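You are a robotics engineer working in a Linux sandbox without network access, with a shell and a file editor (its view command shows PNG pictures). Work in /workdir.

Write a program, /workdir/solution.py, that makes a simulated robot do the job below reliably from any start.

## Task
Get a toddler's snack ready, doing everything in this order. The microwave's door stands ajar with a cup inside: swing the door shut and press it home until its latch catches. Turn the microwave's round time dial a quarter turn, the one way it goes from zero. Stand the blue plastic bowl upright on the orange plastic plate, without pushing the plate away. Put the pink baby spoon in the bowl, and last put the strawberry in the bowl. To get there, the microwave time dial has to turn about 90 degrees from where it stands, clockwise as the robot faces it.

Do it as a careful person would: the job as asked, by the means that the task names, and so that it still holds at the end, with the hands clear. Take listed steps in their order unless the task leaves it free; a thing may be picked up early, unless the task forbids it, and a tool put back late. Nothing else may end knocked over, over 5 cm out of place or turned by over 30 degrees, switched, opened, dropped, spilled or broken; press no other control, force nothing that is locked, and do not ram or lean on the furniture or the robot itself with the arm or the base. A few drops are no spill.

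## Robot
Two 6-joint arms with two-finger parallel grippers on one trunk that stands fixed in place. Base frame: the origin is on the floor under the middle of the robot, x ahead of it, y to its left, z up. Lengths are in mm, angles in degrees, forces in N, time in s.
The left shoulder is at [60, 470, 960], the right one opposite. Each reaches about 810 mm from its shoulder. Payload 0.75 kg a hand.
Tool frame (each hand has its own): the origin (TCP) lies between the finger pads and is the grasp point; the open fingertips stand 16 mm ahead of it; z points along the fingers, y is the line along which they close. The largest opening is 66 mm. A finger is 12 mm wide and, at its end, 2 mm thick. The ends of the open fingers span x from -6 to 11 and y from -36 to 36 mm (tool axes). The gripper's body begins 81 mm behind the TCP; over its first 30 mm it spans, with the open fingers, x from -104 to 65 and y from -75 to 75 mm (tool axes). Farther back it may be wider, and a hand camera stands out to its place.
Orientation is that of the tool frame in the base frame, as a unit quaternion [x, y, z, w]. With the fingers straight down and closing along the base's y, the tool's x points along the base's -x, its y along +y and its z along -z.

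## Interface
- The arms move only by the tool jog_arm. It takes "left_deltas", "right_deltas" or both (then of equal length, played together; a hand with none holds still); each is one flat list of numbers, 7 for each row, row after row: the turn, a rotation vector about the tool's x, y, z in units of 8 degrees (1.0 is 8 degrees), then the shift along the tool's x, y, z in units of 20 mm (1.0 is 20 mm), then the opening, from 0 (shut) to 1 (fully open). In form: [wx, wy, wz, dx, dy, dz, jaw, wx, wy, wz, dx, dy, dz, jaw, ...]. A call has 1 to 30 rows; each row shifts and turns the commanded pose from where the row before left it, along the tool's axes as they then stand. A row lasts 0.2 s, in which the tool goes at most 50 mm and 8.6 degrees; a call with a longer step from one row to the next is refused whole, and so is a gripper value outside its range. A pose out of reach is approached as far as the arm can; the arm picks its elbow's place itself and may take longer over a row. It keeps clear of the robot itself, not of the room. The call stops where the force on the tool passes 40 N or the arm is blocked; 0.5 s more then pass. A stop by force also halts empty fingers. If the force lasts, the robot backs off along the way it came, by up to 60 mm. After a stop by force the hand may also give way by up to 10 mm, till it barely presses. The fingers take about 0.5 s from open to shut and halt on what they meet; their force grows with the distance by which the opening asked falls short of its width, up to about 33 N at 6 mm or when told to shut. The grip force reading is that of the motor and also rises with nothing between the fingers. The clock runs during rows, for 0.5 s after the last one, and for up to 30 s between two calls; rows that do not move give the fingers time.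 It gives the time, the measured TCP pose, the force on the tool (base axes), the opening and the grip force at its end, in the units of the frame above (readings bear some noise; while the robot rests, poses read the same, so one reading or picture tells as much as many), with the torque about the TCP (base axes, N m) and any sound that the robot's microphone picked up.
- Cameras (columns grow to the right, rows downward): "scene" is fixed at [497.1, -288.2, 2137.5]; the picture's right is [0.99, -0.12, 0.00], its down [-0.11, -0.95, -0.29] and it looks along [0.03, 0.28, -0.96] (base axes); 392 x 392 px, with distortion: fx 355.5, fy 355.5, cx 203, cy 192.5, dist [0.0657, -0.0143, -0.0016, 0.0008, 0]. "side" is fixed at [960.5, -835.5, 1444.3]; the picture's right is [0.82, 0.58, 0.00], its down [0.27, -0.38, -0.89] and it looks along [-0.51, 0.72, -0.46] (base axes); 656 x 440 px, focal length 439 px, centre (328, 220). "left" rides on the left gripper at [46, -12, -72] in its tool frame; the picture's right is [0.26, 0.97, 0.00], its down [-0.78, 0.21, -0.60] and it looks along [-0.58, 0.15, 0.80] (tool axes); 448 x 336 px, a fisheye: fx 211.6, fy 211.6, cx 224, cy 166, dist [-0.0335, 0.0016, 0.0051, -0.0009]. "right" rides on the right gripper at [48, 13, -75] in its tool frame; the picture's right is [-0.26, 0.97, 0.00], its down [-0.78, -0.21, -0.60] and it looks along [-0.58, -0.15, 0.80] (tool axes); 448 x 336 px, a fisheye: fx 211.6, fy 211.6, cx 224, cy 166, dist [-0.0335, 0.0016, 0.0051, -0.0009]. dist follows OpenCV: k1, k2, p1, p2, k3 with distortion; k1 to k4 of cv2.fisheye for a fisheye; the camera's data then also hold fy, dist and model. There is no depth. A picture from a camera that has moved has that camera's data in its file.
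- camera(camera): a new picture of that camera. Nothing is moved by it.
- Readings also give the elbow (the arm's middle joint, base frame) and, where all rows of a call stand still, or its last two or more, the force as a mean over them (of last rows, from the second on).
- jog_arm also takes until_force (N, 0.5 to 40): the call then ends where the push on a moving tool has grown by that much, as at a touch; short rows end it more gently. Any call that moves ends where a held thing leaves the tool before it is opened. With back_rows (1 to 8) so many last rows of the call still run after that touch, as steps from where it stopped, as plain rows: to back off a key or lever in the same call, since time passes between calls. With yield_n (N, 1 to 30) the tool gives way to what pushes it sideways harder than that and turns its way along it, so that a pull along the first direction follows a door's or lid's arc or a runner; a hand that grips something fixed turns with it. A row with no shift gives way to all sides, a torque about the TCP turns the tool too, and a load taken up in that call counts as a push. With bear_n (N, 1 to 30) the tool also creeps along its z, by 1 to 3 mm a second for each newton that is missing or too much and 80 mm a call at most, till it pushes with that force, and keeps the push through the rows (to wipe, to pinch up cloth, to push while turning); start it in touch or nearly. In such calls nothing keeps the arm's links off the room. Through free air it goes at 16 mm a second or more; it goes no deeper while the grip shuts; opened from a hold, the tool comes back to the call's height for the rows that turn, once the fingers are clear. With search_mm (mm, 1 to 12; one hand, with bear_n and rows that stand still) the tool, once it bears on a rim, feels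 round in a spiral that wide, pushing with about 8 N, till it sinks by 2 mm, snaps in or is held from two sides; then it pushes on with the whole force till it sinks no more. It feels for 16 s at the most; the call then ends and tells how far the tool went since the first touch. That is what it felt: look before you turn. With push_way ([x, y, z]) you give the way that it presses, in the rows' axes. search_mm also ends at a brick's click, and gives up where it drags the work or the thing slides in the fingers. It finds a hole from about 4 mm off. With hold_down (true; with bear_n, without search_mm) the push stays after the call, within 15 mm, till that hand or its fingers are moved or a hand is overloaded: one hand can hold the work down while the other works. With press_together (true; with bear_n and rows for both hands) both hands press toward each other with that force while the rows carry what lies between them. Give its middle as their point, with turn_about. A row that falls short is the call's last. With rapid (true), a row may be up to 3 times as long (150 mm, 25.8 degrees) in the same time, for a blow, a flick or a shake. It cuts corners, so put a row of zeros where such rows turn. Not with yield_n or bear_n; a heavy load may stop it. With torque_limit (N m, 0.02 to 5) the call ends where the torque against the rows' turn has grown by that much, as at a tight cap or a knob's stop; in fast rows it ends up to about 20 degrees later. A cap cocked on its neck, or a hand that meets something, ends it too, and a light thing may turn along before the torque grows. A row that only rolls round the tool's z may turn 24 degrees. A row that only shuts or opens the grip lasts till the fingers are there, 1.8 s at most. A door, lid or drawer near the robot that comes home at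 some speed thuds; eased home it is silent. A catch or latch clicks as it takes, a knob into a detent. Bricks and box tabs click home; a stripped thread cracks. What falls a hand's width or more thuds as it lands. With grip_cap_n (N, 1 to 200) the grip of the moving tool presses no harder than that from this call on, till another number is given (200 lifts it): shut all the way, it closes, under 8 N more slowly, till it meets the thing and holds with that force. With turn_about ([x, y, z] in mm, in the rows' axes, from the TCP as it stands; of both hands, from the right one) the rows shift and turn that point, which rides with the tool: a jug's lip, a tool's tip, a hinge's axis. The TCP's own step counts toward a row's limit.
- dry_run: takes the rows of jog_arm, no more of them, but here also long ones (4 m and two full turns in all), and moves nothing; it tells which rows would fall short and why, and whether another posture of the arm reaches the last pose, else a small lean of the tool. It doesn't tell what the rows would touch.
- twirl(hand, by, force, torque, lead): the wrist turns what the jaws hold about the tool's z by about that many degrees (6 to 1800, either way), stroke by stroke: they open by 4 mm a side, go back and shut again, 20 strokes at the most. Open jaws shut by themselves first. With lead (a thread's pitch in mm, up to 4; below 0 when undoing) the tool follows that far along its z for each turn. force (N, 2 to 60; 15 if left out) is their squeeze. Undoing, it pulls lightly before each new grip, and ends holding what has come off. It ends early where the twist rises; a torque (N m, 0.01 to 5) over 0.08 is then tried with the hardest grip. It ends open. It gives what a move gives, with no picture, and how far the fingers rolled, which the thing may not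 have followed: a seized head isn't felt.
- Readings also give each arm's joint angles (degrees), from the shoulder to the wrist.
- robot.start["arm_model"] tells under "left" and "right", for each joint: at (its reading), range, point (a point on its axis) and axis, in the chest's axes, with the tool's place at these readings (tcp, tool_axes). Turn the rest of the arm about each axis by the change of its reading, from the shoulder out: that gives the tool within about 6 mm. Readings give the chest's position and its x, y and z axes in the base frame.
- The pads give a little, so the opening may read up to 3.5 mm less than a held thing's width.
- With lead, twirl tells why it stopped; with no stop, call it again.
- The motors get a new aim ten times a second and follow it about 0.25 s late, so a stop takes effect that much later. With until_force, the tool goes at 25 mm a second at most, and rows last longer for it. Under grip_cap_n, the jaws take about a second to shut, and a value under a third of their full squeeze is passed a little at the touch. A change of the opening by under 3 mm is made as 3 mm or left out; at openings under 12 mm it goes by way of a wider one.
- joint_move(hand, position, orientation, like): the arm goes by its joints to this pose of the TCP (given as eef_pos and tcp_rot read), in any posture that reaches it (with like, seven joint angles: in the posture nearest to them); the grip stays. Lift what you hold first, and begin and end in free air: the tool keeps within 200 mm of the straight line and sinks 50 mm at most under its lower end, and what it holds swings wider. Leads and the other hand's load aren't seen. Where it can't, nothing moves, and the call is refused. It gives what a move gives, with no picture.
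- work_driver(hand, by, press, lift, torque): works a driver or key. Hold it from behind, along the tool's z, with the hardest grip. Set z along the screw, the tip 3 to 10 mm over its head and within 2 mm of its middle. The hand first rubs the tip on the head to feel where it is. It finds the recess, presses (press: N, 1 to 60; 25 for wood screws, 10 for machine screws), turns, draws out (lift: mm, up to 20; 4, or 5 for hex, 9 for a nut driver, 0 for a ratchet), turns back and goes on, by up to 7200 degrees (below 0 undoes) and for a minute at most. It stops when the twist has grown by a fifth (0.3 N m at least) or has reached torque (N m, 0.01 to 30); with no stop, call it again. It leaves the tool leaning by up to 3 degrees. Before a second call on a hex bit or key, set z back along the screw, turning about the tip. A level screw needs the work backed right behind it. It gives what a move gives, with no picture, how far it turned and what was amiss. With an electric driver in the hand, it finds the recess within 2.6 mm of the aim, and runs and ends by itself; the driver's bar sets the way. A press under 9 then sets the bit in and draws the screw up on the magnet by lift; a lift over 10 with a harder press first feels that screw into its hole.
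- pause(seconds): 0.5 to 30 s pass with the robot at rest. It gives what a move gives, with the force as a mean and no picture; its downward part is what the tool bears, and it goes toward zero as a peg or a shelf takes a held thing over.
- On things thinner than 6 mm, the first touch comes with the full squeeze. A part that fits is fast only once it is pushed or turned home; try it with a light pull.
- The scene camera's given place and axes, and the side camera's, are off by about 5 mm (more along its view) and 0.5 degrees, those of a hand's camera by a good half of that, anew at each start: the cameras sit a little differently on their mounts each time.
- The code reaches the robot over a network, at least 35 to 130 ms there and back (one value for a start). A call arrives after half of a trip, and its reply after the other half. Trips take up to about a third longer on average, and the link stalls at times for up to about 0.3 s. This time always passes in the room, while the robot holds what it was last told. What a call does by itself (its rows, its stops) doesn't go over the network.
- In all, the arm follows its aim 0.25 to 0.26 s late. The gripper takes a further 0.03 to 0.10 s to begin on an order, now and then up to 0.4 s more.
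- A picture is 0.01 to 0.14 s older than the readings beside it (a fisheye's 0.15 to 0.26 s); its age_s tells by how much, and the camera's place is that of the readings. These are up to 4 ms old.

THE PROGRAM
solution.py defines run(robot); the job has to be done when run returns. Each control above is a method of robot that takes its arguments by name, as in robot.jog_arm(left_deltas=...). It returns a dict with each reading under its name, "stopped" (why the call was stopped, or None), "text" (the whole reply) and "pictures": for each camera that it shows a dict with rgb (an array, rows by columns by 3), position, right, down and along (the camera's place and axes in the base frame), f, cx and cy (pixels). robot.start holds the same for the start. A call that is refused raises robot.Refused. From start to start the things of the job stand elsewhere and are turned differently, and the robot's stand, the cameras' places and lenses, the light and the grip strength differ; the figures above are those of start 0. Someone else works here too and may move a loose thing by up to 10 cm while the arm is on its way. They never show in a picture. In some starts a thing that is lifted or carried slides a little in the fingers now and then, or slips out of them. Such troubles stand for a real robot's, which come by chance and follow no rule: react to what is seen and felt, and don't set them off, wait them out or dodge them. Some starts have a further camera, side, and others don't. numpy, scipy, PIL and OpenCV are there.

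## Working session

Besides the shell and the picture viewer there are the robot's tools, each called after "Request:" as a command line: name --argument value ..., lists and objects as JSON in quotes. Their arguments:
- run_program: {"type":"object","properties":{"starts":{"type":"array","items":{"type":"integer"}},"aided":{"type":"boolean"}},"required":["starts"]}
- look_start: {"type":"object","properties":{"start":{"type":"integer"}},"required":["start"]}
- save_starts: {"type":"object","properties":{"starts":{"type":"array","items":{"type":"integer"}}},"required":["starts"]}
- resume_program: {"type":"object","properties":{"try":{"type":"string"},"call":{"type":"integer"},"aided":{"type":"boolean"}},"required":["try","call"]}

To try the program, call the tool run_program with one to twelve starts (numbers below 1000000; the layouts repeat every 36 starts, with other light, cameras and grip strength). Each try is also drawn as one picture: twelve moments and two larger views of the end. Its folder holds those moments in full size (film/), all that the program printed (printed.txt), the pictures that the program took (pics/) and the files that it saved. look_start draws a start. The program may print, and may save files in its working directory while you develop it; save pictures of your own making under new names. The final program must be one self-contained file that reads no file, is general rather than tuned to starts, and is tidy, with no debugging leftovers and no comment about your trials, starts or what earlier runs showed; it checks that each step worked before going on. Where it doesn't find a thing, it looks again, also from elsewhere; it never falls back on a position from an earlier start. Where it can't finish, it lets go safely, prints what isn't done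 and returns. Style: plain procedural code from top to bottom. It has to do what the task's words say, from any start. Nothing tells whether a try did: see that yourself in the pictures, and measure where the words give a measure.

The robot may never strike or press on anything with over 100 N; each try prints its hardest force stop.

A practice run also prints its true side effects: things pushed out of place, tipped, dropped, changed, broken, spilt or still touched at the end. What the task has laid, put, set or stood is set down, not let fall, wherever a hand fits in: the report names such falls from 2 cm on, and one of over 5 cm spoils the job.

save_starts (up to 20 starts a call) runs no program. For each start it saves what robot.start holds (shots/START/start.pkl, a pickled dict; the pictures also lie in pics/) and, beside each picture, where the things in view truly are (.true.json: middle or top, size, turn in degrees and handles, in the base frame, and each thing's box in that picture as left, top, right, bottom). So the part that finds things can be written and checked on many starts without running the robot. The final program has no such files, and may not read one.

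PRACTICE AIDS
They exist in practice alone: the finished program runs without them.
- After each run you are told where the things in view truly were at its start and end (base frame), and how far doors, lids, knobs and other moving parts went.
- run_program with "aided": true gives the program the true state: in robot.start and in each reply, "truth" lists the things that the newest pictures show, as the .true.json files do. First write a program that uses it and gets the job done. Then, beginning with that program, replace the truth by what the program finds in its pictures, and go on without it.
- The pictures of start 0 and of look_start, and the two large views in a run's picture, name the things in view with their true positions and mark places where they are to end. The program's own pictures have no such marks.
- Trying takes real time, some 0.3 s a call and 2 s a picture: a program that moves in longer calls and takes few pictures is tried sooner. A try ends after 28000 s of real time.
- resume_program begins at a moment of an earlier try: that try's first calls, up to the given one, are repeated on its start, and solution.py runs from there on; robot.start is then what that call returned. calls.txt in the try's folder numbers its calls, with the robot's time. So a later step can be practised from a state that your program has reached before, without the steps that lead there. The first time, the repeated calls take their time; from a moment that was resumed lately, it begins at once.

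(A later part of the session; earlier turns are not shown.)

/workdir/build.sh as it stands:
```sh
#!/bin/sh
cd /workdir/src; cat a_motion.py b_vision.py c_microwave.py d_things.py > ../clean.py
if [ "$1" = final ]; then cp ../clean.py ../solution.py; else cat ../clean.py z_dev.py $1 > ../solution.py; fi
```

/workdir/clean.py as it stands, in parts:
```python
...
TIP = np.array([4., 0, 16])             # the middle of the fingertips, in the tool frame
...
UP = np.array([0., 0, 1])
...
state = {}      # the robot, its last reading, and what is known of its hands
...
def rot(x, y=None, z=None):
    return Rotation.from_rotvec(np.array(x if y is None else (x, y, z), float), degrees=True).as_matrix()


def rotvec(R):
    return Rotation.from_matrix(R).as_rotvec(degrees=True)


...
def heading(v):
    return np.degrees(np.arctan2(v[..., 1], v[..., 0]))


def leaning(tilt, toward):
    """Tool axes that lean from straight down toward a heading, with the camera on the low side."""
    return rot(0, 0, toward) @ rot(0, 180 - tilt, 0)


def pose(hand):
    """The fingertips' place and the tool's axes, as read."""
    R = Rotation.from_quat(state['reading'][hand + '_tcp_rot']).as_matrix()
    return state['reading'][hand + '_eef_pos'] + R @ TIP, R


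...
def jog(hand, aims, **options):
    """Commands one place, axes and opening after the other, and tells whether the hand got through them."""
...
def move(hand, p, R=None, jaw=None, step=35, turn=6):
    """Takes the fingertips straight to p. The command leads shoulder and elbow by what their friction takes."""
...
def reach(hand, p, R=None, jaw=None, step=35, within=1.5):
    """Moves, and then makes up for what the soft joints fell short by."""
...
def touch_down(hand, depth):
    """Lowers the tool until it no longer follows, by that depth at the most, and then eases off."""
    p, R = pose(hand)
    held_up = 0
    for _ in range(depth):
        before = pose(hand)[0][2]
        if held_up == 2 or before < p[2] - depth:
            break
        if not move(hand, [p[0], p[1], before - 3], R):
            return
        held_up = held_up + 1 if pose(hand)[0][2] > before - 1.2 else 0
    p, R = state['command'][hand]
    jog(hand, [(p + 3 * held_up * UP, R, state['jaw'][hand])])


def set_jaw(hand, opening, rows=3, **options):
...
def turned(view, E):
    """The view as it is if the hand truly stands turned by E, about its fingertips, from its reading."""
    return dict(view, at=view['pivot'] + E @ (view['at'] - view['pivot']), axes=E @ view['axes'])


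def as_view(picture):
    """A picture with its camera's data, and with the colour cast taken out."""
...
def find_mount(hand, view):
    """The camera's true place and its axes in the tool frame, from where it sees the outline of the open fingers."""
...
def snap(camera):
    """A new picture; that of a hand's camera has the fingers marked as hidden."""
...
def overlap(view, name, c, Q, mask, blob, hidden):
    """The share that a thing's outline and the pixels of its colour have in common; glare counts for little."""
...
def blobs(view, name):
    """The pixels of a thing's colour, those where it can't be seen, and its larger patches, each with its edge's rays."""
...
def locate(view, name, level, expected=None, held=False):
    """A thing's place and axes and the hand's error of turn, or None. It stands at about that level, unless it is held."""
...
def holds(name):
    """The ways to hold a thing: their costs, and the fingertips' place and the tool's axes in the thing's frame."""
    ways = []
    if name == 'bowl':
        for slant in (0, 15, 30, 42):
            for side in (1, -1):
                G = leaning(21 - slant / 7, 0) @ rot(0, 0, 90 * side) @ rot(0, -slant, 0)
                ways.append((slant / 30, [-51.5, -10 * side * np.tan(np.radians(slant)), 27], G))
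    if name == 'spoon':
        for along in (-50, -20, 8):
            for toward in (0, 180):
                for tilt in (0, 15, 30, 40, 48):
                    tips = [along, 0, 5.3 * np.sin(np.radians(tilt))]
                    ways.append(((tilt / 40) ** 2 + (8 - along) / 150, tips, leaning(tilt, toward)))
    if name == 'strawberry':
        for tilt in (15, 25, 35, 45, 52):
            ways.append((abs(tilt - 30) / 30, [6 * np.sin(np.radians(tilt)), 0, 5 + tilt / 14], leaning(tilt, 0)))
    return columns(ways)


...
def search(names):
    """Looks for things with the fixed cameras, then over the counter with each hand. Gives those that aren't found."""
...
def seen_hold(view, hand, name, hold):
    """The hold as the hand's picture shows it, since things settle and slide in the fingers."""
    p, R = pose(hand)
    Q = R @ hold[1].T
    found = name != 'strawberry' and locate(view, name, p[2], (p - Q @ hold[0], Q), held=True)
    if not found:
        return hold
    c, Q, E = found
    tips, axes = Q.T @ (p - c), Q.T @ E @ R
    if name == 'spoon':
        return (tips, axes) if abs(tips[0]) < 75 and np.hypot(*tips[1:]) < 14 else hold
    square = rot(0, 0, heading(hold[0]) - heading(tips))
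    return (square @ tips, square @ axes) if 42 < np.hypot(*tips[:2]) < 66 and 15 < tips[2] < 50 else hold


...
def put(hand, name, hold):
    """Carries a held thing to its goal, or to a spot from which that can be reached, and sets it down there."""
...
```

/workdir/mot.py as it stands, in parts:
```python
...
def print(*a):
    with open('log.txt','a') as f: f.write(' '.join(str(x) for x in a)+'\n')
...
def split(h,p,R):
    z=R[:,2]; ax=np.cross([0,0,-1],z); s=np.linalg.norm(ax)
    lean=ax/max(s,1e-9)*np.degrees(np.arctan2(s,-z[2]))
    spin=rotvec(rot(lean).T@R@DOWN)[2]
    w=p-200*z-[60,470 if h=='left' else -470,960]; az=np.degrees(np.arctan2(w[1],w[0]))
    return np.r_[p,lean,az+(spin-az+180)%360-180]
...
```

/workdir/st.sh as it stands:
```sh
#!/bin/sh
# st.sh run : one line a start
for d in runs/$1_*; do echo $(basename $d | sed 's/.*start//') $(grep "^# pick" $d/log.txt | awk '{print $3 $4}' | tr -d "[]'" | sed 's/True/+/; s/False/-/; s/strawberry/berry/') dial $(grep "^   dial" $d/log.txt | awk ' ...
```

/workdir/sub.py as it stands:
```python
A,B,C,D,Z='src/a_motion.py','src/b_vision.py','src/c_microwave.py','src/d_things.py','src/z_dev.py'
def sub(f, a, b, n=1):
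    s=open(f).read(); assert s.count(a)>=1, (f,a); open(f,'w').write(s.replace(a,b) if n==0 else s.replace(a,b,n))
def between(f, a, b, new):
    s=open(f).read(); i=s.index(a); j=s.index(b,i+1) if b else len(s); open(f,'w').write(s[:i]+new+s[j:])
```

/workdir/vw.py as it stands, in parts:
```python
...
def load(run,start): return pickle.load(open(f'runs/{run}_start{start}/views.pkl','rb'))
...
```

Request:
run_program --starts '[412414,638929,218117]' --aided true

```text
start 412414: the program ran to its end; ended at 361 s after 283 calls; force stops 0; side effects: none; picture: runs/022_start412414/film.png
truly, at the start (base frame, mm): microwave door middle [667.0, 506.0, 1067.0], turned to 30.0 degrees (shut 0.0, open 88.0); microwave time dial middle [748.0, 250.0, 1033.0], turned to 0.0 degrees (shut 0.0, open 240.0); plastic bowl middle [672.0, -123.0, 938.0], turned -80.0 degrees; plastic plate middle [635.0, 83.0, 926.0], turned -6.0 degrees; baby spoon middle [668.0, -328.0, 919.0], turned -133.0 degrees; plastic bowl top [672.0, -123.0, 920.0], turned -80.0 degrees; strawberry middle [590.0, 230.0, 931.0], turned -90.0 degrees; corner cupboard middle door middle [547.0, 929.0, 1112.0], turned to 0.0 degrees (shut 0.0, open 100.0)
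truly, at the end (base frame, mm): microwave door middle [767.0, 484.0, 1067.0], turned to 0.0 degrees (shut 0.0, open 88.0); microwave time dial middle [748.0, 250.0, 1033.0], turned to 89.8 degrees (shut 0.0, open 240.0); plastic bowl middle [642.0, 79.0, 944.0], turned -61.0 degrees; plastic plate middle [635.0, 83.0, 926.0], turned -6.0 degrees; baby spoon middle [610.0, 90.0, 960.0], turned -123.0 degrees; plastic bowl top [642.0, 79.0, 926.0], turned -61.0 degrees; strawberry middle [663.0, 74.0, 938.0], turned -161.0 degrees
truly, parts that move: microwave door turns from 0 (shut) to 88 (open) degrees: 30 at the start, 0 to 30 on the way, 0 at the end; microwave time dial turns from 0 (shut) to 240 (open) degrees: 0 at the start, 0 to 89.8 on the way, 89.8 at the end; corner cupboard middle door turns from 0 (shut) to 100 (open) degrees: 0 at the start, 0 to 0 on the way, 0 at the end; microwave 3 minute key slides from 0 (shut) to 2 (open) mm: -0 at the start, -0 to -0 on the way, -0 at the end; microwave 6 minute key slides from 0 (shut) to 2 (open) mm: -0 at the start, -0 to -0 on the way, -0 at the end; microwave 2 minute key slides from 0 (shut) to 2 (open) mm: -0 at the start, -0 to -0 on the way, -0 at the end; microwave 5 minute key slides from 0 (shut) to 2 (open) mm: -0 at the start, -0 to -0 on the way, -0 at the end; microwave 1 minute key slides from 0 (shut) to 2 (open) mm: -0 at the start, -0 to -0 on the way, -0 at the end
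The snack is ready.

start 638929: the program ran to its end; ended at 309 s after 237 calls; force stops 1, the hardest at 40 N; side effects: none; picture: runs/022_start638929/film.png
truly, at the start (base frame, mm): microwave door middle [667.0, 406.0, 1067.0], turned to 30.0 degrees (shut 0.0, open 88.0); microwave time dial middle [748.0, 150.0, 1033.0], turned to 0.0 degrees (shut 0.0, open 240.0); plastic bowl middle [711.0, -254.0, 938.0], turned 0.0 degrees; plastic plate middle [606.0, -62.0, 926.0], turned -2.0 degrees; baby spoon middle [590.0, -328.0, 919.0], turned 10.0 degrees; plastic bowl top [711.0, -254.0, 920.0], turned 0.0 degrees; strawberry middle [590.0, 130.0, 931.0], turned -90.0 degrees
truly, at the end (base frame, mm): microwave door middle [767.0, 384.0, 1067.0], turned to 0.0 degrees (shut 0.0, open 88.0); microwave time dial middle [748.0, 150.0, 1033.0], turned to 90.8 degrees (shut 0.0, open 240.0); plastic bowl middle [608.0, -57.0, 944.0], turned 25.0 degrees; plastic plate middle [606.0, -62.0, 926.0], turned -2.0 degrees; baby spoon middle [581.0, -69.0, 957.0], turned -69.0 degrees; plastic bowl top [608.0, -57.0, 926.0], turned 25.0 degrees; strawberry middle [587.0, -44.0, 944.0], turned -101.0 degrees
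truly, parts that move: microwave door turns from 0 (shut) to 88 (open) degrees: 30 at the start, 0 to 30 on the way, 0 at the end; microwave time dial turns from 0 (shut) to 240 (open) degrees: 0 at the start, 0 to 90.8 on the way, 90.8 at the end; microwave 2 minute key slides from 0 (shut) to 2 (open) mm: -0 at the start, -0 to -0 on the way, -0 at the end; microwave 3 minute key slides from 0 (shut) to 2 (open) mm: -0 at the start, -0 to -0 on the way, -0 at the end; microwave 1 minute key slides from 0 (shut) to 2 (open) mm: -0 at the start, -0 to -0 on the way, -0 at the end; microwave 5 minute key slides from 0 (shut) to 2 (open) mm: -0 at the start, -0 to -0 on the way, -0 at the end; microwave 6 minute key slides from 0 (shut) to 2 (open) mm: -0 at the start, -0 to -0 on the way, -0 at the end; microwave 4 minute key slides from 0 (shut) to 2 (open) mm: -0 at the start, -0 to -0 on the way, -0 at the end
The snack is ready.

start 218117: the program ran to its end; ended at 390 s after 281 calls; force stops 0; side effects: none; picture: runs/022_start218117/film.png
truly, at the start (base frame, mm): microwave door middle [667.0, 506.0, 1067.0], turned to 30.0 degrees (shut 0.0, open 88.0); microwave time dial middle [748.0, 250.0, 1033.0], turned to 0.0 degrees (shut 0.0, open 240.0); plastic bowl middle [653.0, -112.0, 938.0], turned -2.0 degrees; plastic plate middle [607.0, 80.0, 926.0], turned -65.0 degrees; baby spoon middle [715.0, -348.0, 919.0], turned -178.0 degrees; plastic bowl top [653.0, -112.0, 920.0], turned -2.0 degrees; strawberry middle [590.0, 230.0, 931.0], turned -90.0 degrees; corner cupboard middle door middle [547.0, 929.0, 1112.0], turned to 0.0 degrees (shut 0.0, open 100.0)
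truly, at the end (base frame, mm): microwave door middle [767.0, 484.0, 1067.0], turned to 0.0 degrees (shut 0.0, open 88.0); microwave time dial middle [748.0, 250.0, 1033.0], turned to 90.2 degrees (shut 0.0, open 240.0); plastic bowl middle [611.0, 88.0, 944.0], turned 29.0 degrees; plastic plate middle [607.0, 80.0, 926.0], turned -66.0 degrees; baby spoon middle [595.0, 63.0, 958.0], turned -42.0 degrees; plastic bowl top [611.0, 88.0, 926.0], turned 29.0 degrees; strawberry middle [593.0, 106.0, 944.0], turned -105.0 degrees
truly, parts that move: microwave door turns from 0 (shut) to 88 (open) degrees: 30 at the start, 0 to 30 on the way, 0 at the end; microwave time dial turns from 0 (shut) to 240 (open) degrees: 0 at the start, 0 to 90.2 on the way, 90.2 at the end; corner cupboard middle door turns from 0 (shut) to 100 (open) degrees: 0 at the start, 0 to 0 on the way, 0 at the end; microwave 3 minute key slides from 0 (shut) to 2 (open) mm: -0 at the start, -0 to -0 on the way, -0 at the end; microwave 6 minute key slides from 0 (shut) to 2 (open) mm: -0 at the start, -0 to -0 on the way, -0 at the end; microwave 5 minute key slides from 0 (shut) to 2 (open) mm: -0 at the start, -0 to -0 on the way, -0 at the end; microwave 4 minute key slides from 0 (shut) to 2 (open) mm: -0 at the start, -0 to -0 on the way, -0 at the end; microwave start key slides from 0 (shut) to 2 (open) mm: -0 at the start, -0 to -0 on the way, -0 at the end
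The snack is ready.
```

```bash
cd /workdir && ./build.sh final; ./st.sh 022; n=$(grep -n "# pick \['spoon'\]" runs/022_start412414/log.txt | tail -1 | cut -d: -f1); tail -n +$n runs/022_start412414/log.txt | head -32 | sed -e 's/array//g; s/  */ /g; s/\[ /[/g; s/J \[[^]]*\]//' | cut -c1-230
python3 - <<'EOF'
import glob,re,numpy as np
rows=[]
for f in sorted(glob.glob('runs/01[679]_*/log.txt')+glob.glob('runs/02*/log.txt')):
    L=open(f).read().split('\n'); put=None; hold=''
    for i,l in enumerate(L):
        if l.startswith('  plan_put'): put=l
        if l.startswith('   hold'): hold=l
        m=re.match(r'   before release \d+ T(spoon|strawberry)=\[(.*?)\] yaw \S+ tilt (\d+)',l)
        if m and put and "'goal'" in put:
            a=[x for x in L[i:] if x.startswith('   after release')][0]
            z0=float(m[2].split(',')[2]); z1=float(re.search(r'=\[(.*?)\]',a)[1].split(',')[2])
            t=put.split("'thing', array([")[1]; plan=[float(x) for x in re.findall(r'-?\d+\.\d*',t)[:3]]
            rows.append((m[1],z0-z1,z0-921,plan[2],int(m[3]),f[5:-8],re.search(r'tilt \d+ toward -?\d+',put)[0],put.split()[-1],hold[9:70] if m[1]=='spoon' else ''))
for n in ('spoon','strawberry'):
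    R=sorted([r for r in rows if r[0]==n],key=lambda r:-r[1]); print(n,len(R),np.percentile([r[1] for r in R],[0,25,50,75,100]))
    for r in R[:12]: print('  ',*r[1:])
EOF
```

```text
218117 bowl+ bowl+ spoon+ spoon+ berry+ dial 1 90 door -0.5 none stops off 7
412414 bowl+ bowl+ spoon+ spoon+ berry+ dial 0 89 door -0.6 none 170 stops off 10
638929 bowl+ spoon+ berry+ dial -4 19 89 door -1.0 none stops 39 off 6
# pick ['spoon'] True call 213 t 278.5
 plan_put spoon (([579.5, 128.1, 968.3]), 'tilt 36 toward -30', 'thing', ([-28.1, 16.2, 44.4]), ([6. , 10.4, 0. ]), 'goal', 532)
 . 214 carry l [536.7 0.5 959.6] err [-0.3 0.3 -0.5] F [17.5, -22.3, 0.2] w 10.3  d 553 b [0.5 -0.2] b[635.0, 84.0, 944.0] s[569.0, -23.0, 961.0] s[590.0, 230.0, 931.0]
 . 215 carry l [541.4 46. 987. ] err [0.5 -2.7 1.3] F [14.8, -16.8, -0.9] w 10.3  d 540 b [0.8 0.5] b[635.0, 84.0, 944.0] s[573.0, 23.0, 987.0] s[590.0, 230.0, 931.0]
 . 216 carry l [544.1 97.4 1012. ] err [-0.8 0.2 0.8] F [12.6, -12.2, -0.7] w 10.3  d 529 b [0.5 0. ] b[635.0, 84.0, 944.0] s[576.0, 74.0, 1009.0] s[590.0, 230.0, 931.0]
 . 217 carry l [550.7 146.2 1039.5] err [1.7 0.4 2.6] F [10.7, -9.4, -1.4] w 10.3  d 529 b [0.3 0. ] b[635.0, 84.0, 944.0] s[583.0, 124.0, 1035.0] s[590.0, 230.0, 931.0]
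 . 218 reach l [548.2 149. 1034.5] err [-0.7 3.2 -2.3] F [18.3, -13.2, 5.1] w 10.3  d 527 b [0.3 -0.3] b[635.0, 84.0, 944.0] s[580.0, 126.0, 1029.0] s[590.0, 230.0, 931.0]
 . 219 reach l [549.8 146. 1037.5] err [0.9 0.2 0.6] F [-16.9, 10.7, -7.4] w 10.3  d 529 b [0.5 0.1] b[635.0, 84.0, 944.0] s[582.0, 123.0, 1032.0] s[590.0, 230.0, 931.0]
 locate 220 spoon hand held (([590.9, 121.5, 1018.9]), -32, ([1.2, 0.3, 0. ])) Tspoon=[582.0, 123.0, 1032.0] yaw -121.0 tilt 12 z[1013.0, 1050.0] 0.1
 hold spoon 10.3 [-50.7 -1.4 8.2] [0.3 0.8 2.5] 
 locate 220 bowl hand (([641.6, 83.7, 915.6]), 15, ([-1.1, -1. , 0. ])) Tbowl=[635.0, 84.0, 944.0] yaw -58.0 tilt 0 z[921.0, 967.0] 0.0
 plan_put spoon (([571.3, 122.6, 978.6]), 'tilt 35 toward -26', 'thing', ([-28.1, 16.2, 44.4]), ([6. , 10.4, 0. ]), 'goal', 536)
 . 221 carry l [550.3 132.3 1025.1] err [-0.4 -0.6 0.5] F [-16.7, 13.8, -7.5] w 10.3  d 533 b [0.3 -0.3] b[635.0, 84.0, 944.0] s[583.0, 110.0, 1020.0] s[590.0, 230.0, 931.0]
 . 222 reach l [550.3 131.2 1024.1] err [-0.4 -1.7 -0.5] F [-15.7, 10.5, -5.8] w 10.3  d 535 b [0.5 0.1] b[635.0, 84.0, 944.0] s[583.0, 110.0, 1018.0] s[590.0, 230.0, 931.0]
 locate 223 spoon hand held (([593.4, 108.2, 1004.6]), -30, ([-0. , 0.3, 0. ])) Tspoon=[583.0, 110.0, 1018.0] yaw -119.0 tilt 13 z[999.0, 1038.0] 0.1
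 hold spoon 10.3 [-51.8 -1.6 8.7] [-0.1 0.2 -0.2] 
 locate 223 bowl hand (([640.2, 85.5, 915. ]), 15, ([-0.7, -0.5, 0. ])) Tbowl=[635.0, 84.0, 944.0] yaw -58.0 tilt 0 z[921.0, 967.0] 0.0
 plan_put spoon (([569. , 124.8, 978.7]), 'tilt 35 toward -27', 'thing', ([-28.1, 16.2, 44.4]), ([6. , 10.4, 0. ]), 'goal', 534)
 . 224 carry l [565.8 124.1 994.9] err [-3.2 -0.7 -0.1] F [-16.1, 11.2, -4.2] w 10.3  d 539 b [0.2 -0.3] b[635.0, 84.0, 944.0] s[598.0, 102.0, 989.0] s[590.0, 230.0, 931.0]
 . 225 reach l [570.8 124.9 995.1] err [1.8 0.1 0.2] F [-18.8, 12.3, -5.8] w 10.3  d 541 b [0.5 0.3] b[635.0, 84.0, 944.0] s[603.0, 103.0, 989.0] s[590.0, 230.0, 931.0]
 . 226 creep l [570.7 124.7 990.7] err [0.5 -0.1 1.1] F [2.7, -3.0, 6.0] w 10.3  d 540 b [0.5 0.6] b[635.0, 84.0, 944.0] s[603.0, 103.0, 984.0] s[590.0, 230.0, 931.0]
 . 227 creep l [569.2 126.4 981.5] err [-0.4 1.6 -2.7] F [20.1, -14.8, 3.2] w 10.3  d 534 b [0.3 -0.2] b[635.0, 84.0, 944.0] s[602.0, 105.0, 975.0] s[590.0, 230.0, 931.0]
 . 228 creep l [569. 126.1 977.1] err [0. 1.3 -1.6] F [-7.6, 6.2, -0.8] w 10.3  d 534 b [0.5 -0.2] b[635.0, 84.0, 944.0] s[601.0, 104.0, 971.0] s[590.0, 230.0, 931.0]
 before release 228 Tspoon=[601.0, 104.0, 971.0] yaw -119.0 tilt 13 z[950.0, 991.0] Tbowl=[635.0, 84.0, 944.0] yaw -58.0 tilt 0 z[921.0, 967.0]
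 jaw 229 24 w 24.2 grip 0.1
 . 230 creep l [571.6 124.8 985.7] err [3.3 -1.6 2.8] F [7.4, -4.0, -3.3] w 24.2  d 537 b [0.5 0.4] b[635.0, 85.0, 944.0] s[608.0, 98.0, 958.0] s[590.0, 230.0, 931.0]
 . 231 creep l [567.8 125.4 992.5] err [0.2 -1.3 3.7] F [11.5, -8.7, -2.7] w 24.2  d 537 b [0.4 0.4] b[635.0, 85.0, 944.0] s[608.0, 98.0, 958.0] s[590.0, 230.0, 931.0]
 . 232 creep l [565. 128.2 991.4] err [-2. 1.2 -3.4] F [-18.0, 13.5, -5.3] w 24.2  d 538 b [0.4 -0.2] b[635.0, 85.0, 944.0] s[608.0, 98.0, 958.0] s[590.0, 230.0, 931.0]
 . 233 creep l [567.9 127.5 1003.5] err [1.6 0.1 2.7] F [-2.3, 3.4, -8.4] w 24.2  d 543 b [0.4 0.7] b[635.0, 85.0, 944.0] s[608.0, 98.0, 958.0] s[590.0, 230.0, 931.0]
 . 234 creep l [565.3 127.3 1003.5] err [-0.5 -0.4 -3.1] F [20.4, -15.9, 4.2] w 24.2  d 541 b [0.6 0.1] b[635.0, 85.0, 944.0] s[608.0, 98.0, 958.0] s[590.0, 230.0, 931.0]
 . 235 <genexpr> l [562.1 130.2 1052.4] err [-0.3 0.8 1. ] F [0.2, 0.8, -8.9] w 24.2  d 560 b [0.4 0. ] b[635.0, 85.0, 944.0] s[608.0, 98.0, 958.0] s[590.0, 230.0, 931.0]
 after release 235 Tspoon=[608.0, 98.0, 958.0] yaw -122.0 tilt 30 z[919.0, 996.0] Tbowl=[635.0, 85.0, 944.0] yaw -58.0 tilt 0 z[921.0, 967.0]
spoon 32 [ 2.  8. 10. 14. 27.]
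   27.0 65.0 41.7 21 019_start138503 tilt 22 toward -30 541) poon 7.4 [-50.    0.    3.4] [0. 0. 0.] same
   18.0 55.0 47.0 5 020_start196736 tilt 41 toward 46 576) poon 10.2 [-54.2   1.    6.2] [-0.2  0.7  0.5] 
   16.0 53.0 44.4 15 019_start58 tilt 34 toward -23 538) poon 10.1 [-50.2  -1.2   7.8] [4.7 1.8 1.3] 
   16.0 53.0 47.0 10 020_start144049 tilt 39 toward 46 560) poon 10.2 [-49.1   1.7   7.4] [-1.1 -0.  -0.1] 
   15.0 52.0 47.0 6 019_start73 tilt 36 toward 34 542) poon 9.9 [-26.8   0.5   6.9] [ 4.2  0.3 -0.6] 
   15.0 52.0 47.0 7 020_start93 tilt 45 toward 46 553) poon 10.1 [-52.8   1.8   7.3] [ 2.  -0.4  0.3] 
   14.0 50.0 47.0 10 019_start119092 tilt 41 toward 44 585) poon 10.2 [-54.4   1.1   6.5] [ 0.2  0.4 -0.2] 
   14.0 51.0 47.0 7 020_start166233 tilt 41 toward 49 569) poon 10.2 [-44.9   1.8   7.8] [-0.9  0.1  0.1] 
   14.0 50.0 47.0 8 022_start638929 tilt 35 toward 27 546) poon 10.0 [-27.4   1.3   6.7] [-1.1  0.3 -0.3] 
   13.0 50.0 47.0 7 017_start119092 tilt 41 toward 43 578) poon 10.2 [-54.3   1.3   6.6] [-0.8  0.4 -0.2] 
   13.0 50.0 47.0 11 022_start218117 tilt 46 toward 45 579) poon 10.1 [-53.2   1.1   6.5] [ 3.6  0.3 -0.1] 
   13.0 50.0 44.4 13 022_start412414 tilt 35 toward -27 534) poon 10.3 [-51.8  -1.6   8.7] [-0.1  0.2 -0.2] 
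strawberry 32 [ 8.   14.75 17.   20.25 26.  ]
   26.0 43.0 22.0 0 022_start412414 tilt 52 toward -30 547) 
   25.0 46.0 28.0 12 019_start13579 tilt 57 toward -45 542) 
   23.0 44.0 31.0 12 019_start73 tilt 64 toward -45 574) 
   23.0 44.0 28.0 12 020_start37 tilt 64 toward -45 565) 
   22.0 41.0 22.0 1 020_start144049 tilt 45 toward -45 543) 
   22.0 45.0 28.0 12 022_start638929 tilt 64 toward -45 572) 
   21.0 42.0 27.0 13 017_start13579 tilt 57 toward -45 552) 
   21.0 44.0 28.0 12 020_start73 tilt 64 toward -45 574) 
   20.0 41.0 22.0 3 019_start58 tilt 52 toward -45 549) 
   19.0 40.0 22.0 1 019_start180135 tilt 45 toward -45 546) 
   19.0 41.0 25.0 1 019_start51 tilt 52 toward 30 469) 
   18.0 39.0 23.0 7 017_start138503 tilt 35 toward -30 540) 
```

```bash
cd /workdir && n=$(grep -n "# pick \['spoon'\]" runs/019_start138503/log.txt | tail -1 | cut -d: -f1); tail -n +$((n-22)) runs/019_start138503/log.txt | head -52 | sed -e 's/array//g; s/  */ /g; s/\[ /[/g; s/J \[[^]]*\]//; s/F \[[^]]*\]//' | cut -c1-190
cat > /tmp/h.py <<'EOF'
import pickle,json,cv2,numpy as np
from clean import *
np.set_printoptions(precision=1,suppress=True)
def pic(d,n):
    j=json.load(open(f'{d}/pics/{n}_left.json')); j['rgb']=cv2.imread(f'{d}/pics/{n}_left.png')[...,::-1]; return j
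start=pickle.load(open('runs/022_start412414/calls.pkl','rb'))[0][2]
state['reading']=start
d='runs/021_start412414'
v=as_view(pic('runs/022_start412414','000')); p,R=pose('left')
at0,ax0=R.T@(v['at']-p),R.T@v['axes']
state['mount']={'left':find_mount('left',v)}
class Rb:
    def camera(s,camera): return {'pictures':{'left':s.j}}
state['robot']=Rb()
hold=(np.array([-50,0,3.9]),leaning(48,0))
for n in ('225','228','230','251','254'):
    j=state['robot'].j=pic(d,n); v=as_view(j); R=Rotation.from_matrix(v['axes']@np.linalg.inv(ax0)).as_matrix(); p=v['at']-R@at0
    state['reading']=dict(left_tcp_rot=Rotation.from_matrix(R).as_quat(),left_eef_pos=p-R@TIP,left_width=10.2 if n>'240' else 66)
    view=snap('left'); print(n,p,'tilt',np.degrees(np.arccos(-R[2,2])).round(),heading(R[:,2]).round())
    if n<'240':
        f=locate(view,'spoon',910); print('  spoon',f and (f[0],heading(f[1][:,0]).round(),rotvec(f[2]))); continue
    Q=R@hold[1].T; f=locate(view,'spoon',p[2],(p-Q@hold[0],Q),held=True)
    print('  found',f and (f[1].T@(p-f[0]),rotvec(f[1].T@f[2]@R@hold[1].T),rotvec(f[2])))
    hold=seen_hold(view,'left','spoon',hold); print('  hold',hold[0],rotvec(hold[1]@leaning(48,0).T))
    f=locate(view,'bowl',915); print('  bowl',f and (f[0],rotvec(f[2])))
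    pickle.dump((view,p,R),open(f'/tmp/v{n}.pkl','wb'))
EOF
PYTHONPATH=.:$PYTHONPATH python3 /tmp/h.py
```

```text
 . 195 reach l [415.5 -44.2 957.1] err [0.7 0.3 1. ]  w 66.0  d 552 b [0.3 -0. ] b[599.0, 118.0, 944.0] s[493.0, -53.0, 919.0] s[540.0, 280.0, 931.0]
 locate 196 spoon hand (([484.2, -64.3, 917.2]), -16, ([0.3, 0.5, 0. ])) Tspoon=[493.0, -53.0, 919.0] yaw -104.0 tilt 0 z[915.0, 923.0] 0.1
 plan_pick spoon ('left', ([-50. , 0. , 3.4]), 'tilt 40 toward 0', ([436.2, -50.4, 920.6]), 'tilt 40 toward -16', 557) 0.5
 . 197 reach l [416.7 -44.9 942.9] err [-0.9 0.1 -3.7]  w 31.9  d 549 b [0.3 -0.6] b[599.0, 118.0, 944.0] s[493.0, -53.0, 919.0] s[540.0, 280.0, 931.0]
 . 198 reach l [418.8 -46. 948.4] err [1.2 -1. 1.8]  w 31.9  d 552 b [0.3 -0.2] b[599.0, 118.0, 944.0] s[493.0, -53.0, 919.0] s[540.0, 280.0, 931.0]
 . 199 reach l [417.3 -44.6 946.6] err [-0.4 0.4 0.1]  w 31.9  d 551 b [0.3 -0.2] b[599.0, 118.0, 944.0] s[493.0, -53.0, 919.0] s[540.0, 280.0, 931.0]
 . 200 creep l [421.2 -47.4 944.2] err [0.2 -1.7 1.8]  w 31.9  d 552 b [0.2 -0.2] b[599.0, 118.0, 944.0] s[493.0, -53.0, 919.0] s[540.0, 280.0, 931.0]
 . 201 creep l [425. -47. 938.1] err [0.2 -0.1 -0.1]  w 31.9  d 552 b [0.1 -0.4] b[599.0, 118.0, 944.0] s[493.0, -53.0, 919.0] s[540.0, 280.0, 931.0]
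 . 202 creep l [428.4 -49. 933.8] err [-0.2 -1. -0.2]  w 31.9  d 555 b [0.2 -0.3] b[599.0, 118.0, 944.0] s[493.0, -53.0, 919.0] s[540.0, 280.0, 931.0]
 . 203 creep l [432.4 -47.8 930. ] err [0.1 1.4 0.2]  w 31.9  d 555 b [0. -0.6] b[599.0, 118.0, 944.0] s[493.0, -53.0, 919.0] s[540.0, 280.0, 931.0]
 . 204 creep l [435.9 -49.2 925.7] err [-0.3 1.2 0.1]  w 31.9  d 557 b [-0.1 -0.8] b[599.0, 118.0, 944.0] s[493.0, -53.0, 919.0] s[540.0, 280.0, 931.0]
 . 205 touch_down l [435.6 -49.2 920. ] err [-0.3 0. -2.7]  w 31.9  d 558 b [0.4 -0.8] b[599.0, 118.0, 944.0] s[493.0, -53.0, 919.0] s[540.0, 280.0, 931.0]
 . 206 touch_down l [435.8 -49.3 916.7] err [-0.1 -0.1 -0.3]  w 31.9  d 556 b [0.4 0.1] b[599.0, 118.0, 944.0] s[493.0, -53.0, 919.0] s[540.0, 280.0, 931.0]
 . 207 touch_down l [436. -49.1 913.2] err [0.1 0.1 -0.5]  w 31.9  d 553 b [0.4 -0.5] b[599.0, 118.0, 944.0] s[493.0, -53.0, 919.0] s[540.0, 280.0, 931.0]
 . 208 touch_down l [436.9 -48.6 913.6] err [1.1 0.6 3.4]  w 31.9  d 553 b [0.4 -0.5] b[599.0, 118.0, 944.0] s[493.0, -53.0, 919.0] s[540.0, 280.0, 931.0]
 . 209 touch_down l [437.6 -50.5 912.3] err [1.8 -1.2 1.7]  w 31.9  d 555 b [0.2 -0.3] b[599.0, 118.0, 944.0] s[493.0, -53.0, 919.0] s[540.0, 280.0, 931.0]
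 . 210 touch_down l [435.2 -48.3 908.4] err [-0.7 0.9 -0.9]  w 31.9  d 553 b [0.2 -0.5] b[599.0, 118.0, 944.0] s[493.0, -53.0, 919.0] s[540.0, 280.0, 931.0]
 . 211 touch_down l [434.7 -49.1 903.6] err [-1.2 0.1 -1.7]  w 31.9  d 553 b [0.3 -0.5] b[599.0, 118.0, 944.0] s[493.0, -53.0, 919.0] s[540.0, 280.0, 931.0]
 . 212 touch_down l [435.4 -51.1 902.7] err [-0.4 -1.9 2. ]  w 31.9  d 553 b [0.4 -0.5] b[599.0, 118.0, 944.0] s[493.0, -53.0, 919.0] s[540.0, 280.0, 931.0]
 . 213 touch_down l [435.9 -49. 898.2] err [-0. 0.2 -1.5]  w 31.7  d 551 b [0.4 -0.2] b[599.0, 118.0, 944.0] s[493.0, -53.0, 919.0] s[540.0, 280.0, 931.0]
 jaw 215 0 w 8.2 grip 32.1
 . 216 reach l [436.2 -49.7 922.5] err [-0.1 -0.9 -0.5]  w 8.2  d 556 b [0.2 -0.6] b[599.0, 118.0, 944.0] s[492.0, -54.0, 944.0] s[540.0, 280.0, 931.0]
# pick ['spoon'] True call 216 t 307.4
 plan_put spoon (([520.2, 147.7, 984.1]), 'tilt 22 toward -30', 'thing', ([-29.1, 16.8, 41.7]), ([9. , 15.6, 0. ]), 'goal', 535)
 . 217 carry l [436. -49.7 940.8] err [-0.2 0.1 0.1]  w 7.7  d 560 b [0.1 -0.8] b[599.0, 118.0, 944.0] s[492.0, -54.0, 962.0] s[540.0, 280.0, 931.0]
 . 218 carry l [452.5 2.6 974.3] err [0.2 0.2 -0.8]  w 7.7  d 546 b [0.4 -0.5] b[599.0, 118.0, 944.0] s[508.0, -6.0, 990.0] s[540.0, 280.0, 931.0]
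 . 219 carry l [469.9 54.5 995. ] err [1.5 -0.1 1.4]  w 7.4  d 535 b [0.3 -0.3] b[599.0, 118.0, 944.0] s[524.0, 42.0, 1006.0] s[540.0, 280.0, 931.0]
 . 220 carry l [484.1 106.1 1029. ] err [-0.5 -0.7 1.1]  w 7.4  d 540 b [0.5 0.1] b[599.0, 118.0, 944.0] s[536.0, 89.0, 1035.0] s[540.0, 280.0, 931.0]
 . 221 carry l [500.6 159. 1062.5] err [-0.1 -0. 2.7]  w 7.4  d 553 b [0.3 0.4] b[599.0, 118.0, 944.0] s[550.0, 138.0, 1065.0] s[540.0, 280.0, 931.0]
 . 222 reach l [500.4 161. 1056.7] err [-0.3 2. -3.1]  w 7.4  d 551 b [0.3 -0.3] b[599.0, 118.0, 944.0] s[550.0, 140.0, 1059.0] s[540.0, 280.0, 931.0]
 locate 223 spoon hand held None Tspoon=[550.0, 139.0, 1059.0] yaw -121.0 tilt 20 z[1031.0, 1088.0] 0.1
 hold spoon 7.4 [-50. 0. 3.4] [0. 0. 0.] same
 locate 223 bowl hand (([598.9, 108.4, 923.8]), 15, ([0.8, 1.2, 0. ])) Tbowl=[599.0, 118.0, 944.0] yaw 81.0 tilt 0 z[921.0, 967.0] 0.1
 plan_put spoon (([529.6, 148.5, 984.2]), 'tilt 22 toward -30', 'thing', ([-29.1, 16.8, 41.7]), ([9. , 15.6, 0. ]), 'goal', 542)
 . 224 carry l [516. 153.9 1037.5] err [-0.6 -2. 2.8]  w 7.4  d 553 b [0.4 0.5] b[599.0, 118.0, 944.0] s[565.0, 132.0, 1040.0] s[540.0, 280.0, 931.0]
 . 225 reach l [515.3 156.2 1032.1] err [-1.3 0.2 -2.6]  w 7.4  d 550 b [0.3 -0.1] b[599.0, 118.0, 944.0] s[565.0, 135.0, 1035.0] s[540.0, 280.0, 931.0]
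 locate 226 spoon hand held None Tspoon=[565.0, 135.0, 1035.0] yaw -121.0 tilt 20 z[1006.0, 1063.0] 0.0
 hold spoon 7.4 [-50. 0. 3.4] [0. 0. 0.] same
 locate 226 bowl hand (([598.6, 109.9, 924. ]), 15, ([2.1, 1.1, 0. ])) Tbowl=[599.0, 118.0, 944.0] yaw 81.0 tilt 0 z[921.0, 967.0] 0.1
 plan_put spoon (([529.3, 149.9, 984.5]), 'tilt 22 toward -30', 'thing', ([-29.1, 16.8, 41.7]), ([9. , 15.6, 0. ]), 'goal', 541)
 . 227 carry l [530.8 151.3 1002.1] err [1.5 1.4 1.4]  w 7.4  d 548 b [0.3 0.1] b[599.0, 118.0, 944.0] s[580.0, 129.0, 1005.0] s[540.0, 280.0, 931.0]
 . 228 reach l [529.9 151.2 999.1] err [0.6 1.3 -1.6]  w 7.2  d 547 b [0.3 -0.1] b[599.0, 118.0, 944.0] s[579.0, 129.0, 1002.0] s[540.0, 280.0, 931.0]
 . 229 creep l [529.8 149.9 994.6] err [0. -0.9 0.4]  w 7.2  d 545 b [0.3 0.1] b[599.0, 118.0, 944.0] s[579.0, 128.0, 998.0] s[540.0, 280.0, 931.0]
 . 230 creep l [529.8 150.5 989.3] err [0.3 0.2 -0.1]  w 7.2  d 543 b [0.3 0.2] b[599.0, 118.0, 944.0] s[579.0, 128.0, 992.0] s[540.0, 280.0, 931.0]
 . 231 creep l [529. 150.5 983.3] err [-0.3 0.6 -1.2]  w 7.2  d 540 b [0.3 -0. ] b[599.0, 118.0, 944.0] s[578.0, 129.0, 986.0] s[540.0, 280.0, 931.0]
 before release 231 Tspoon=[578.0, 129.0, 986.0] yaw -121.0 tilt 21 z[958.0, 1015.0] Tbowl=[599.0, 118.0, 944.0] yaw 81.0 tilt 0 z[921.0, 967.0]
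 jaw 232 24 w 23.8 grip 0.0
 . 233 creep l [529.1 149.5 989.2] err [1.1 -0.8 -0.4]  w 23.8  d 542 b [0.3 -0. ] b[599.0, 117.0, 944.0] s[575.0, 132.0, 959.0] s[540.0, 280.0, 931.0]
 . 234 creep l [528.2 150.4 994.5] err [0.5 -0.1 -1. ]  w 23.8  d 543 b [0.3 -0.4] b[599.0, 117.0, 944.0] s[575.0, 132.0, 959.0] s[540.0, 280.0, 931.0]
 . 235 creep l [527. 150.7 1003.8] err [-0.3 -0.1 2.3]  w 23.8  d 547 b [0.3 -0.2] b[599.0, 117.0, 944.0] s[575.0, 132.0, 959.0] s[540.0, 280.0, 931.0]
 . 236 creep l [526.7 150.8 1007. ] err [-0.2 -0.2 -0.5]  w 23.8  d 548 b [0.3 -0.4] b[599.0, 117.0, 944.0] s[575.0, 132.0, 959.0] s[540.0, 280.0, 931.0]
 . 237 creep l [526.2 151.3 1013.7] err [-0.3 0.1 0.2]  w 23.8  d 551 b [0.3 -0.5] b[599.0, 117.0, 944.0] s[575.0, 132.0, 959.0] s[540.0, 280.0, 931.0]
225 [ 472.9  -14.  1029.8] tilt 48.0 -27.0
  spoon (array([570. , -54.7, 905.7]), np.float64(-15.0), array([ 0.8, -1.2,  0. ]))
228 [482.  -26.6 974.1] tilt 48.0 -27.0
  spoon None
230 [497.6 -31.6 946.3] tilt 48.0 -27.0
  spoon (array([577.1, -60.8, 903.3]), np.float64(-14.0), array([0.4, 0.8, 0. ]))
251 [ 551.3  143.8 1035.5] tilt 36.0 -30.0
  found (array([-50.8,  -1.2,   8.4]), array([-0.4,  0.9,  2.4]), array([0.6, 0.7, 0. ]))
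  hold [-50.8  -1.2   8.4] [-0.4  0.9  2.4]
  bowl (array([644.6,  82.9, 916.4]), array([-1.3, -1.7,  0. ]))
254 [ 553.3  132.8 1023.7] tilt 35.0 -27.0
  found (array([-51.7,  -2.1,  13.2]), array([  0.4, -17.3,  -4.7]), array([ -8.5, -15. ,   0. ]))
  hold [-51.7  -2.1  13.2] [ -0.3 -16.3  -2.4]
  bowl (array([643. ,  84.4, 915.4]), array([-1. , -0.7,  0. ]))
```

```bash
cd /workdir && cat > t34.py <<'EOF'
import pickle,glob,numpy as np,cv2,sys
from multiprocessing import Pool
from clean import *
np.set_printoptions(precision=1,suppress=True,linewidth=200)
def one(d):
    try: V=pickle.load(open(d+'/views.pkl','rb'))
    except Exception: return []
    out=[]
    for i,(v,name,level,exp,held,truth,r,call) in enumerate(V):
        if not(held and name=='spoon'): continue
        v=dict(v,rgb=v['rgb'].astype(np.float32))
        b=V[i+1] if i+1<len(V) and V[i+1][7]==call and V[i+1][1]=='bowl' else None
        out.append((d[5:],call,v,exp,truth,b and (b[6],b[5])))
    return out
if __name__=='__main__':
    S=sum(Pool(2).map(one,sorted(glob.glob('runs/01[1-79]_*')+glob.glob('runs/02*'))),[])
    for n,hold in (('251',(np.array([-50,0,3.9]),leaning(48,0))),('254',(np.array([-50.8,-1.2,8.4]),rot(-.4,.9,2.4)@leaning(48,0)))):
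        v,p,R=pickle.load(open(f'/tmp/v{n}.pkl','rb')); Q=R@hold[1].T; S.append(('021_start412414',int(n),v,(p-Q@hold[0],Q),None,None))
    pickle.dump([(a,b,dict(v,rgb=v['rgb'].astype(np.float16),shade=None),*r) for a,b,v,*r in S],open('/tmp/held.pkl','wb')); print(len(S))
EOF
python3 t34.py; cat > t35.py <<'EOF'
import pickle,numpy as np,cv2,sys
from multiprocessing import Pool
from clean import *
np.set_printoptions(precision=1,suppress=True,linewidth=200)
S=pickle.load(open('/tmp/held.pkl','rb'))
def one(i):
    d,call,v,exp,truth,b=S[i]; v=dict(v,rgb=v['rgb'].astype(np.float32))
    f=locate(v,'spoon',exp[0][2],exp,held=True)
    mask,hidden,patches=blobs(v,'spoon')
    s0=overlap(v,'spoon',*exp,mask,mask*0,hidden); s1=f and overlap(turned(v,f[2]),'spoon',f[0],f[1],mask,mask*0,hidden)
    slope=lambda Q:-np.degrees(np.arcsin(Q[2,0]))
    c,Q=(v['pivot']+f[2].T@(f[0]-v['pivot']),f[2].T@f[1]) if f else exp
    dz=None
    if truth and b and b[0] is not None and b[1]:
        Eb=b[0][2]; cc=v['pivot']+Eb@(c-v['pivot']); dz=cc[2]+4-b[0][0][2]-(truth['centre'][2]-b[1]['centre'][2]+23)
    return d,call,f and np.linalg.norm(rotvec(f[2])),f and np.linalg.norm(c-exp[0]),s0,s1,slope(exp[1]),slope(Q),truth and truth.get('tilt'),dz,f
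if __name__=='__main__':
    R=Pool(2).map(one,range(len(S)))
    print(len(R),'none',sum(r[2] is None for r in R))
    fm=lambda r:' '.join(str(round(float(x),2)) if isinstance(x,(float,np.floating)) else str(x) for x in r[:-1])
    print('run call E shift s0 s1 slope0 slope truetilt dz')
    for r in sorted([r for r in R if r[2] is not None],key=lambda r:-r[2])[:16]: print(fm(r))
    print('none:'); 
    for r in R:
        if r[2] is None: print(fm(r))
    dz=np.array([r[9] for r in R if r[9] is not None]); print('dz',len(dz),np.percentile(dz,[0,5,25,50,75,95,100]))
    e=np.array([abs(abs(r[7])-r[8]) for r in R if r[8] is not None]); print('slope err',len(e),np.percentile(e,[50,75,90,95,100]))
    pickle.dump(R,open('/tmp/heldR.pkl','wb'))
EOF
python3 t35.py
```

```text
207
207 none 17
run call E shift s0 s1 slope0 slope truetilt dz
012_start74 287 16.48 21.73 0.52 0.69 23.83 39.78 21 -13.56
020_start188417 174 8.84 11.86 0.72 0.97 0.08 7.24 6 None
019_start105 136 8.57 2.54 0.61 0.97 17.84 14.13 14 3.46
022_start638929 168 7.05 6.56 0.81 0.94 12.44 5.4 6 -4.11
016_start202282 188 6.43 3.85 0.22 0.55 0.14 -6.19 None None
020_start37 136 6.28 4.4 0.78 0.99 24.15 18.24 22 -0.42
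022_start218117 219 5.92 5.63 0.8 0.95 6.52 10.59 14 -0.41
011_start37 129 5.58 3.83 0.88 0.99 24.05 18.47 22 -0.03
019_start73 125 5.53 6.07 0.84 0.95 11.97 6.45 6 -4.76
016_start188417 174 5.31 7.97 0.81 0.98 0.09 4.46 None None
022_start218117 164 5.28 7.9 0.79 0.98 -0.11 3.37 3 None
019_start58 221 5.23 2.39 0.35 0.51 17.79 15.89 18 -4.06
016_start166233 133 4.9 7.74 0.86 0.98 6.24 7.84 None None
020_start85 139 4.66 3.86 0.86 0.82 6.17 1.52 11 5.13
012_start74 188 4.65 2.73 0.97 0.98 0.33 -0.61 4 None
017_start188417 172 4.63 8.1 0.88 0.99 0.21 1.86 2 None
none:
011_start36 244 None None 0.46 None -0.09 -0.09 1 None
012_start106 171 None None 0.18 None -0.1 -0.1 1 None
012_start106 222 None None 0.24 None 11.94 11.94 11 1.3
012_start106 225 None None 0.32 None 11.97 11.97 11 -0.05
012_start93 132 None None 0.57 None 6.26 6.26 15 10.19
014_start720000 233 None None 0.3 None -0.08 -0.08 None None
016_start113546 250 None None 0.34 None 0.03 0.03 None None
016_start169006 170 None None 0.34 None -0.23 -0.23 None None
016_start188417 231 None None 0.38 None 0.01 0.01 None None
016_start188417 284 None None 0.19 None 17.93 17.93 None None
016_start188417 287 None None 0.19 None 18.26 18.26 None None
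019_start138503 223 None None 0.09 None 18.35 18.35 20 -21.31
019_start138503 226 None None 0.17 None 18.28 18.28 20 -22.51
019_start58 218 None None 0.32 None 17.92 17.92 18 -0.66
020_start188417 228 None None 0.39 None -0.05 -0.05 2 None
020_start188417 275 None None 0.23 None 18.11 18.11 19 2.57
022_start412414 170 None None 0.23 None 0.01 0.01 0 None
dz 120 [-22.5  -4.1  -0.8   0.7   1.9   3.8  10.2]
slope err 143 [ 1.5  3.1  4.3  5.8 18.8]
```

```bash
cd /workdir && python3 - <<'EOF'
import glob,re,numpy as np
rows=[]
for f in sorted(glob.glob('runs/01[1-79]_*/log.txt')+glob.glob('runs/02*/log.txt')):
    L=open(f).read().split('\n'); plan=None; zs=[]
    for l in L:
        if l.startswith('  plan_pick spoon') and 'array' in l:
            plan=[float(x) for x in re.findall(r'-?\d+\.\d*',l.split('array')[2])[:3]]; zs=[]
        elif l.startswith('  plan_p'): plan=None
        m=re.match(r'\s+\. \d+ touch_down \w \[(.*?)\]',l)
        if m and plan: zs.append(float(m[1].split()[2]))
        if l.startswith("# pick ['spoon']") and zs:
            rows.append((round(zs[-1]-plan[2],1),round(plan[0]),f[5:-8],l.split()[3],np.round(np.diff(zs)[-3:],1).tolist()))
print(len(rows),np.percentile([r[0] for r in rows],[0,5,25,50,75,95,100]))
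for r in sorted(rows)[:9]: print(r)
print('near the edge'); 
for r in sorted(rows,key=lambda r:r[1])[:12]: print(r)
print('failed',[r for r in rows if r[3]!='True'])
EOF
```

```text
126 [-22.4    -2.375  -0.175   1.2     3.1     8.275  13.8  ]
(-22.4, 436, '019_start138503', 'True', [-4.8, -0.9, -4.5])
(-5.3, 438, '017_start138503', 'True', [-5.3, 0.4, 0.5])
(-2.7, 502, '012_start92', 'True', [-1.8, -0.2, -0.2])
(-2.6, 598, '020_start73', 'True', [-2.7, -0.1, 0.1])
(-2.5, 598, '013_start73', 'True', [-3.4, -0.3, -0.1])
(-2.4, 439, '016_start138503', 'True', [-1.3, 0.0, 0.0])
(-2.4, 678, '014_start7601', 'True', [-2.4, -0.4, 0.0])
(-2.3, 546, '020_start188417', 'True', [-2.7, 0.0, -0.3])
(-2.1, 493, '016_start196736', 'True', [-3.8, 0.2, -0.2])
near the edge
(-22.4, 436, '019_start138503', 'True', [-4.8, -0.9, -4.5])
(-5.3, 438, '017_start138503', 'True', [-5.3, 0.4, 0.5])
(-2.4, 439, '016_start138503', 'True', [-1.3, 0.0, 0.0])
(-0.6, 440, '011_start47', 'True', [-1.5, -0.1, -0.4])
(2.8, 454, '016_start169006', 'True', [0.2])
(6.0, 459, '019_start58', 'True', [0.0])
(5.9, 469, '012_start97', 'True', [-0.1])
(4.8, 474, '012_start105', 'True', [0.2, -0.1])
(8.5, 477, '016_start177325', 'True', [0.2])
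(-0.1, 482, '015_start118', 'True', [-3.0, -0.3, 0.2])
(0.1, 482, '016_start199509', 'True', [-1.7, 0.0, -0.1])
(4.2, 485, '020_start105', 'True', [0.0])
failed []
```

```bash
cd /workdir && cat > /tmp/ed.py <<'EOF'
from sub import *
sub(A, '''    """Lowers the tool until it no longer follows, by that depth at the most, and then eases off."""''',
       '''    """Lowers the tool until it no longer follows, by that depth at the most, and eases off. Tells whether it touched."""''')
sub(A, """        if not move(hand, [p[0], p[1], before - 3], R):
            return
""", """        if not move(hand, [p[0], p[1], before - 3], R):
            return True
""")
sub(A, """    jog(hand, [(p + 3 * held_up * UP, R, state['jaw'][hand])])
""", """    jog(hand, [(p + 3 * held_up * UP, R, state['jaw'][hand])])
    return held_up > 0
""")
sub(D, """    if name == 'spoon':
        touch_down(hand, 25)
""", """    if name == 'spoon' and not touch_down(hand, 20):
        reach(hand, p - 3 * UP, R, step=4)          # the handle juts out over the counter's edge
""")
sub(D, """        return (tips, axes) if abs(tips[0]) < 75 and np.hypot(*tips[1:]) < 14 else hold
""", """        likely = abs(tips[0]) < 75 and np.hypot(*tips[1:]) < 14 and np.linalg.norm(rotvec(E)) < 12
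        return (tips, axes) if likely else hold
""")
EOF
PYTHONPATH=. python3 /tmp/ed.py && ./build.sh && python3 -m py_compile solution.py && diff good_021.py clean.py; awk 'length>125' clean.py | wc -l
```

```text
202c202
<     """Lowers the tool until it no longer follows, by that depth at the most, and then eases off."""
---
>     """Lowers the tool until it no longer follows, by that depth at the most, and eases off. Tells whether it touched."""
210c210
<             return
---
>             return True
213a214
>     return held_up > 0
985c986,987
<         return (tips, axes) if abs(tips[0]) < 75 and np.hypot(*tips[1:]) < 14 else hold
---
>         likely = abs(tips[0]) < 75 and np.hypot(*tips[1:]) < 14 and np.linalg.norm(rotvec(E)) < 12
>         return (tips, axes) if likely else hold
1030,1031c1032,1033
<     if name == 'spoon':
<         touch_down(hand, 25)
---
>     if name == 'spoon' and not touch_down(hand, 20):
>         reach(hand, p - 3 * UP, R, step=4)          # the handle juts out over the counter's edge
0
```

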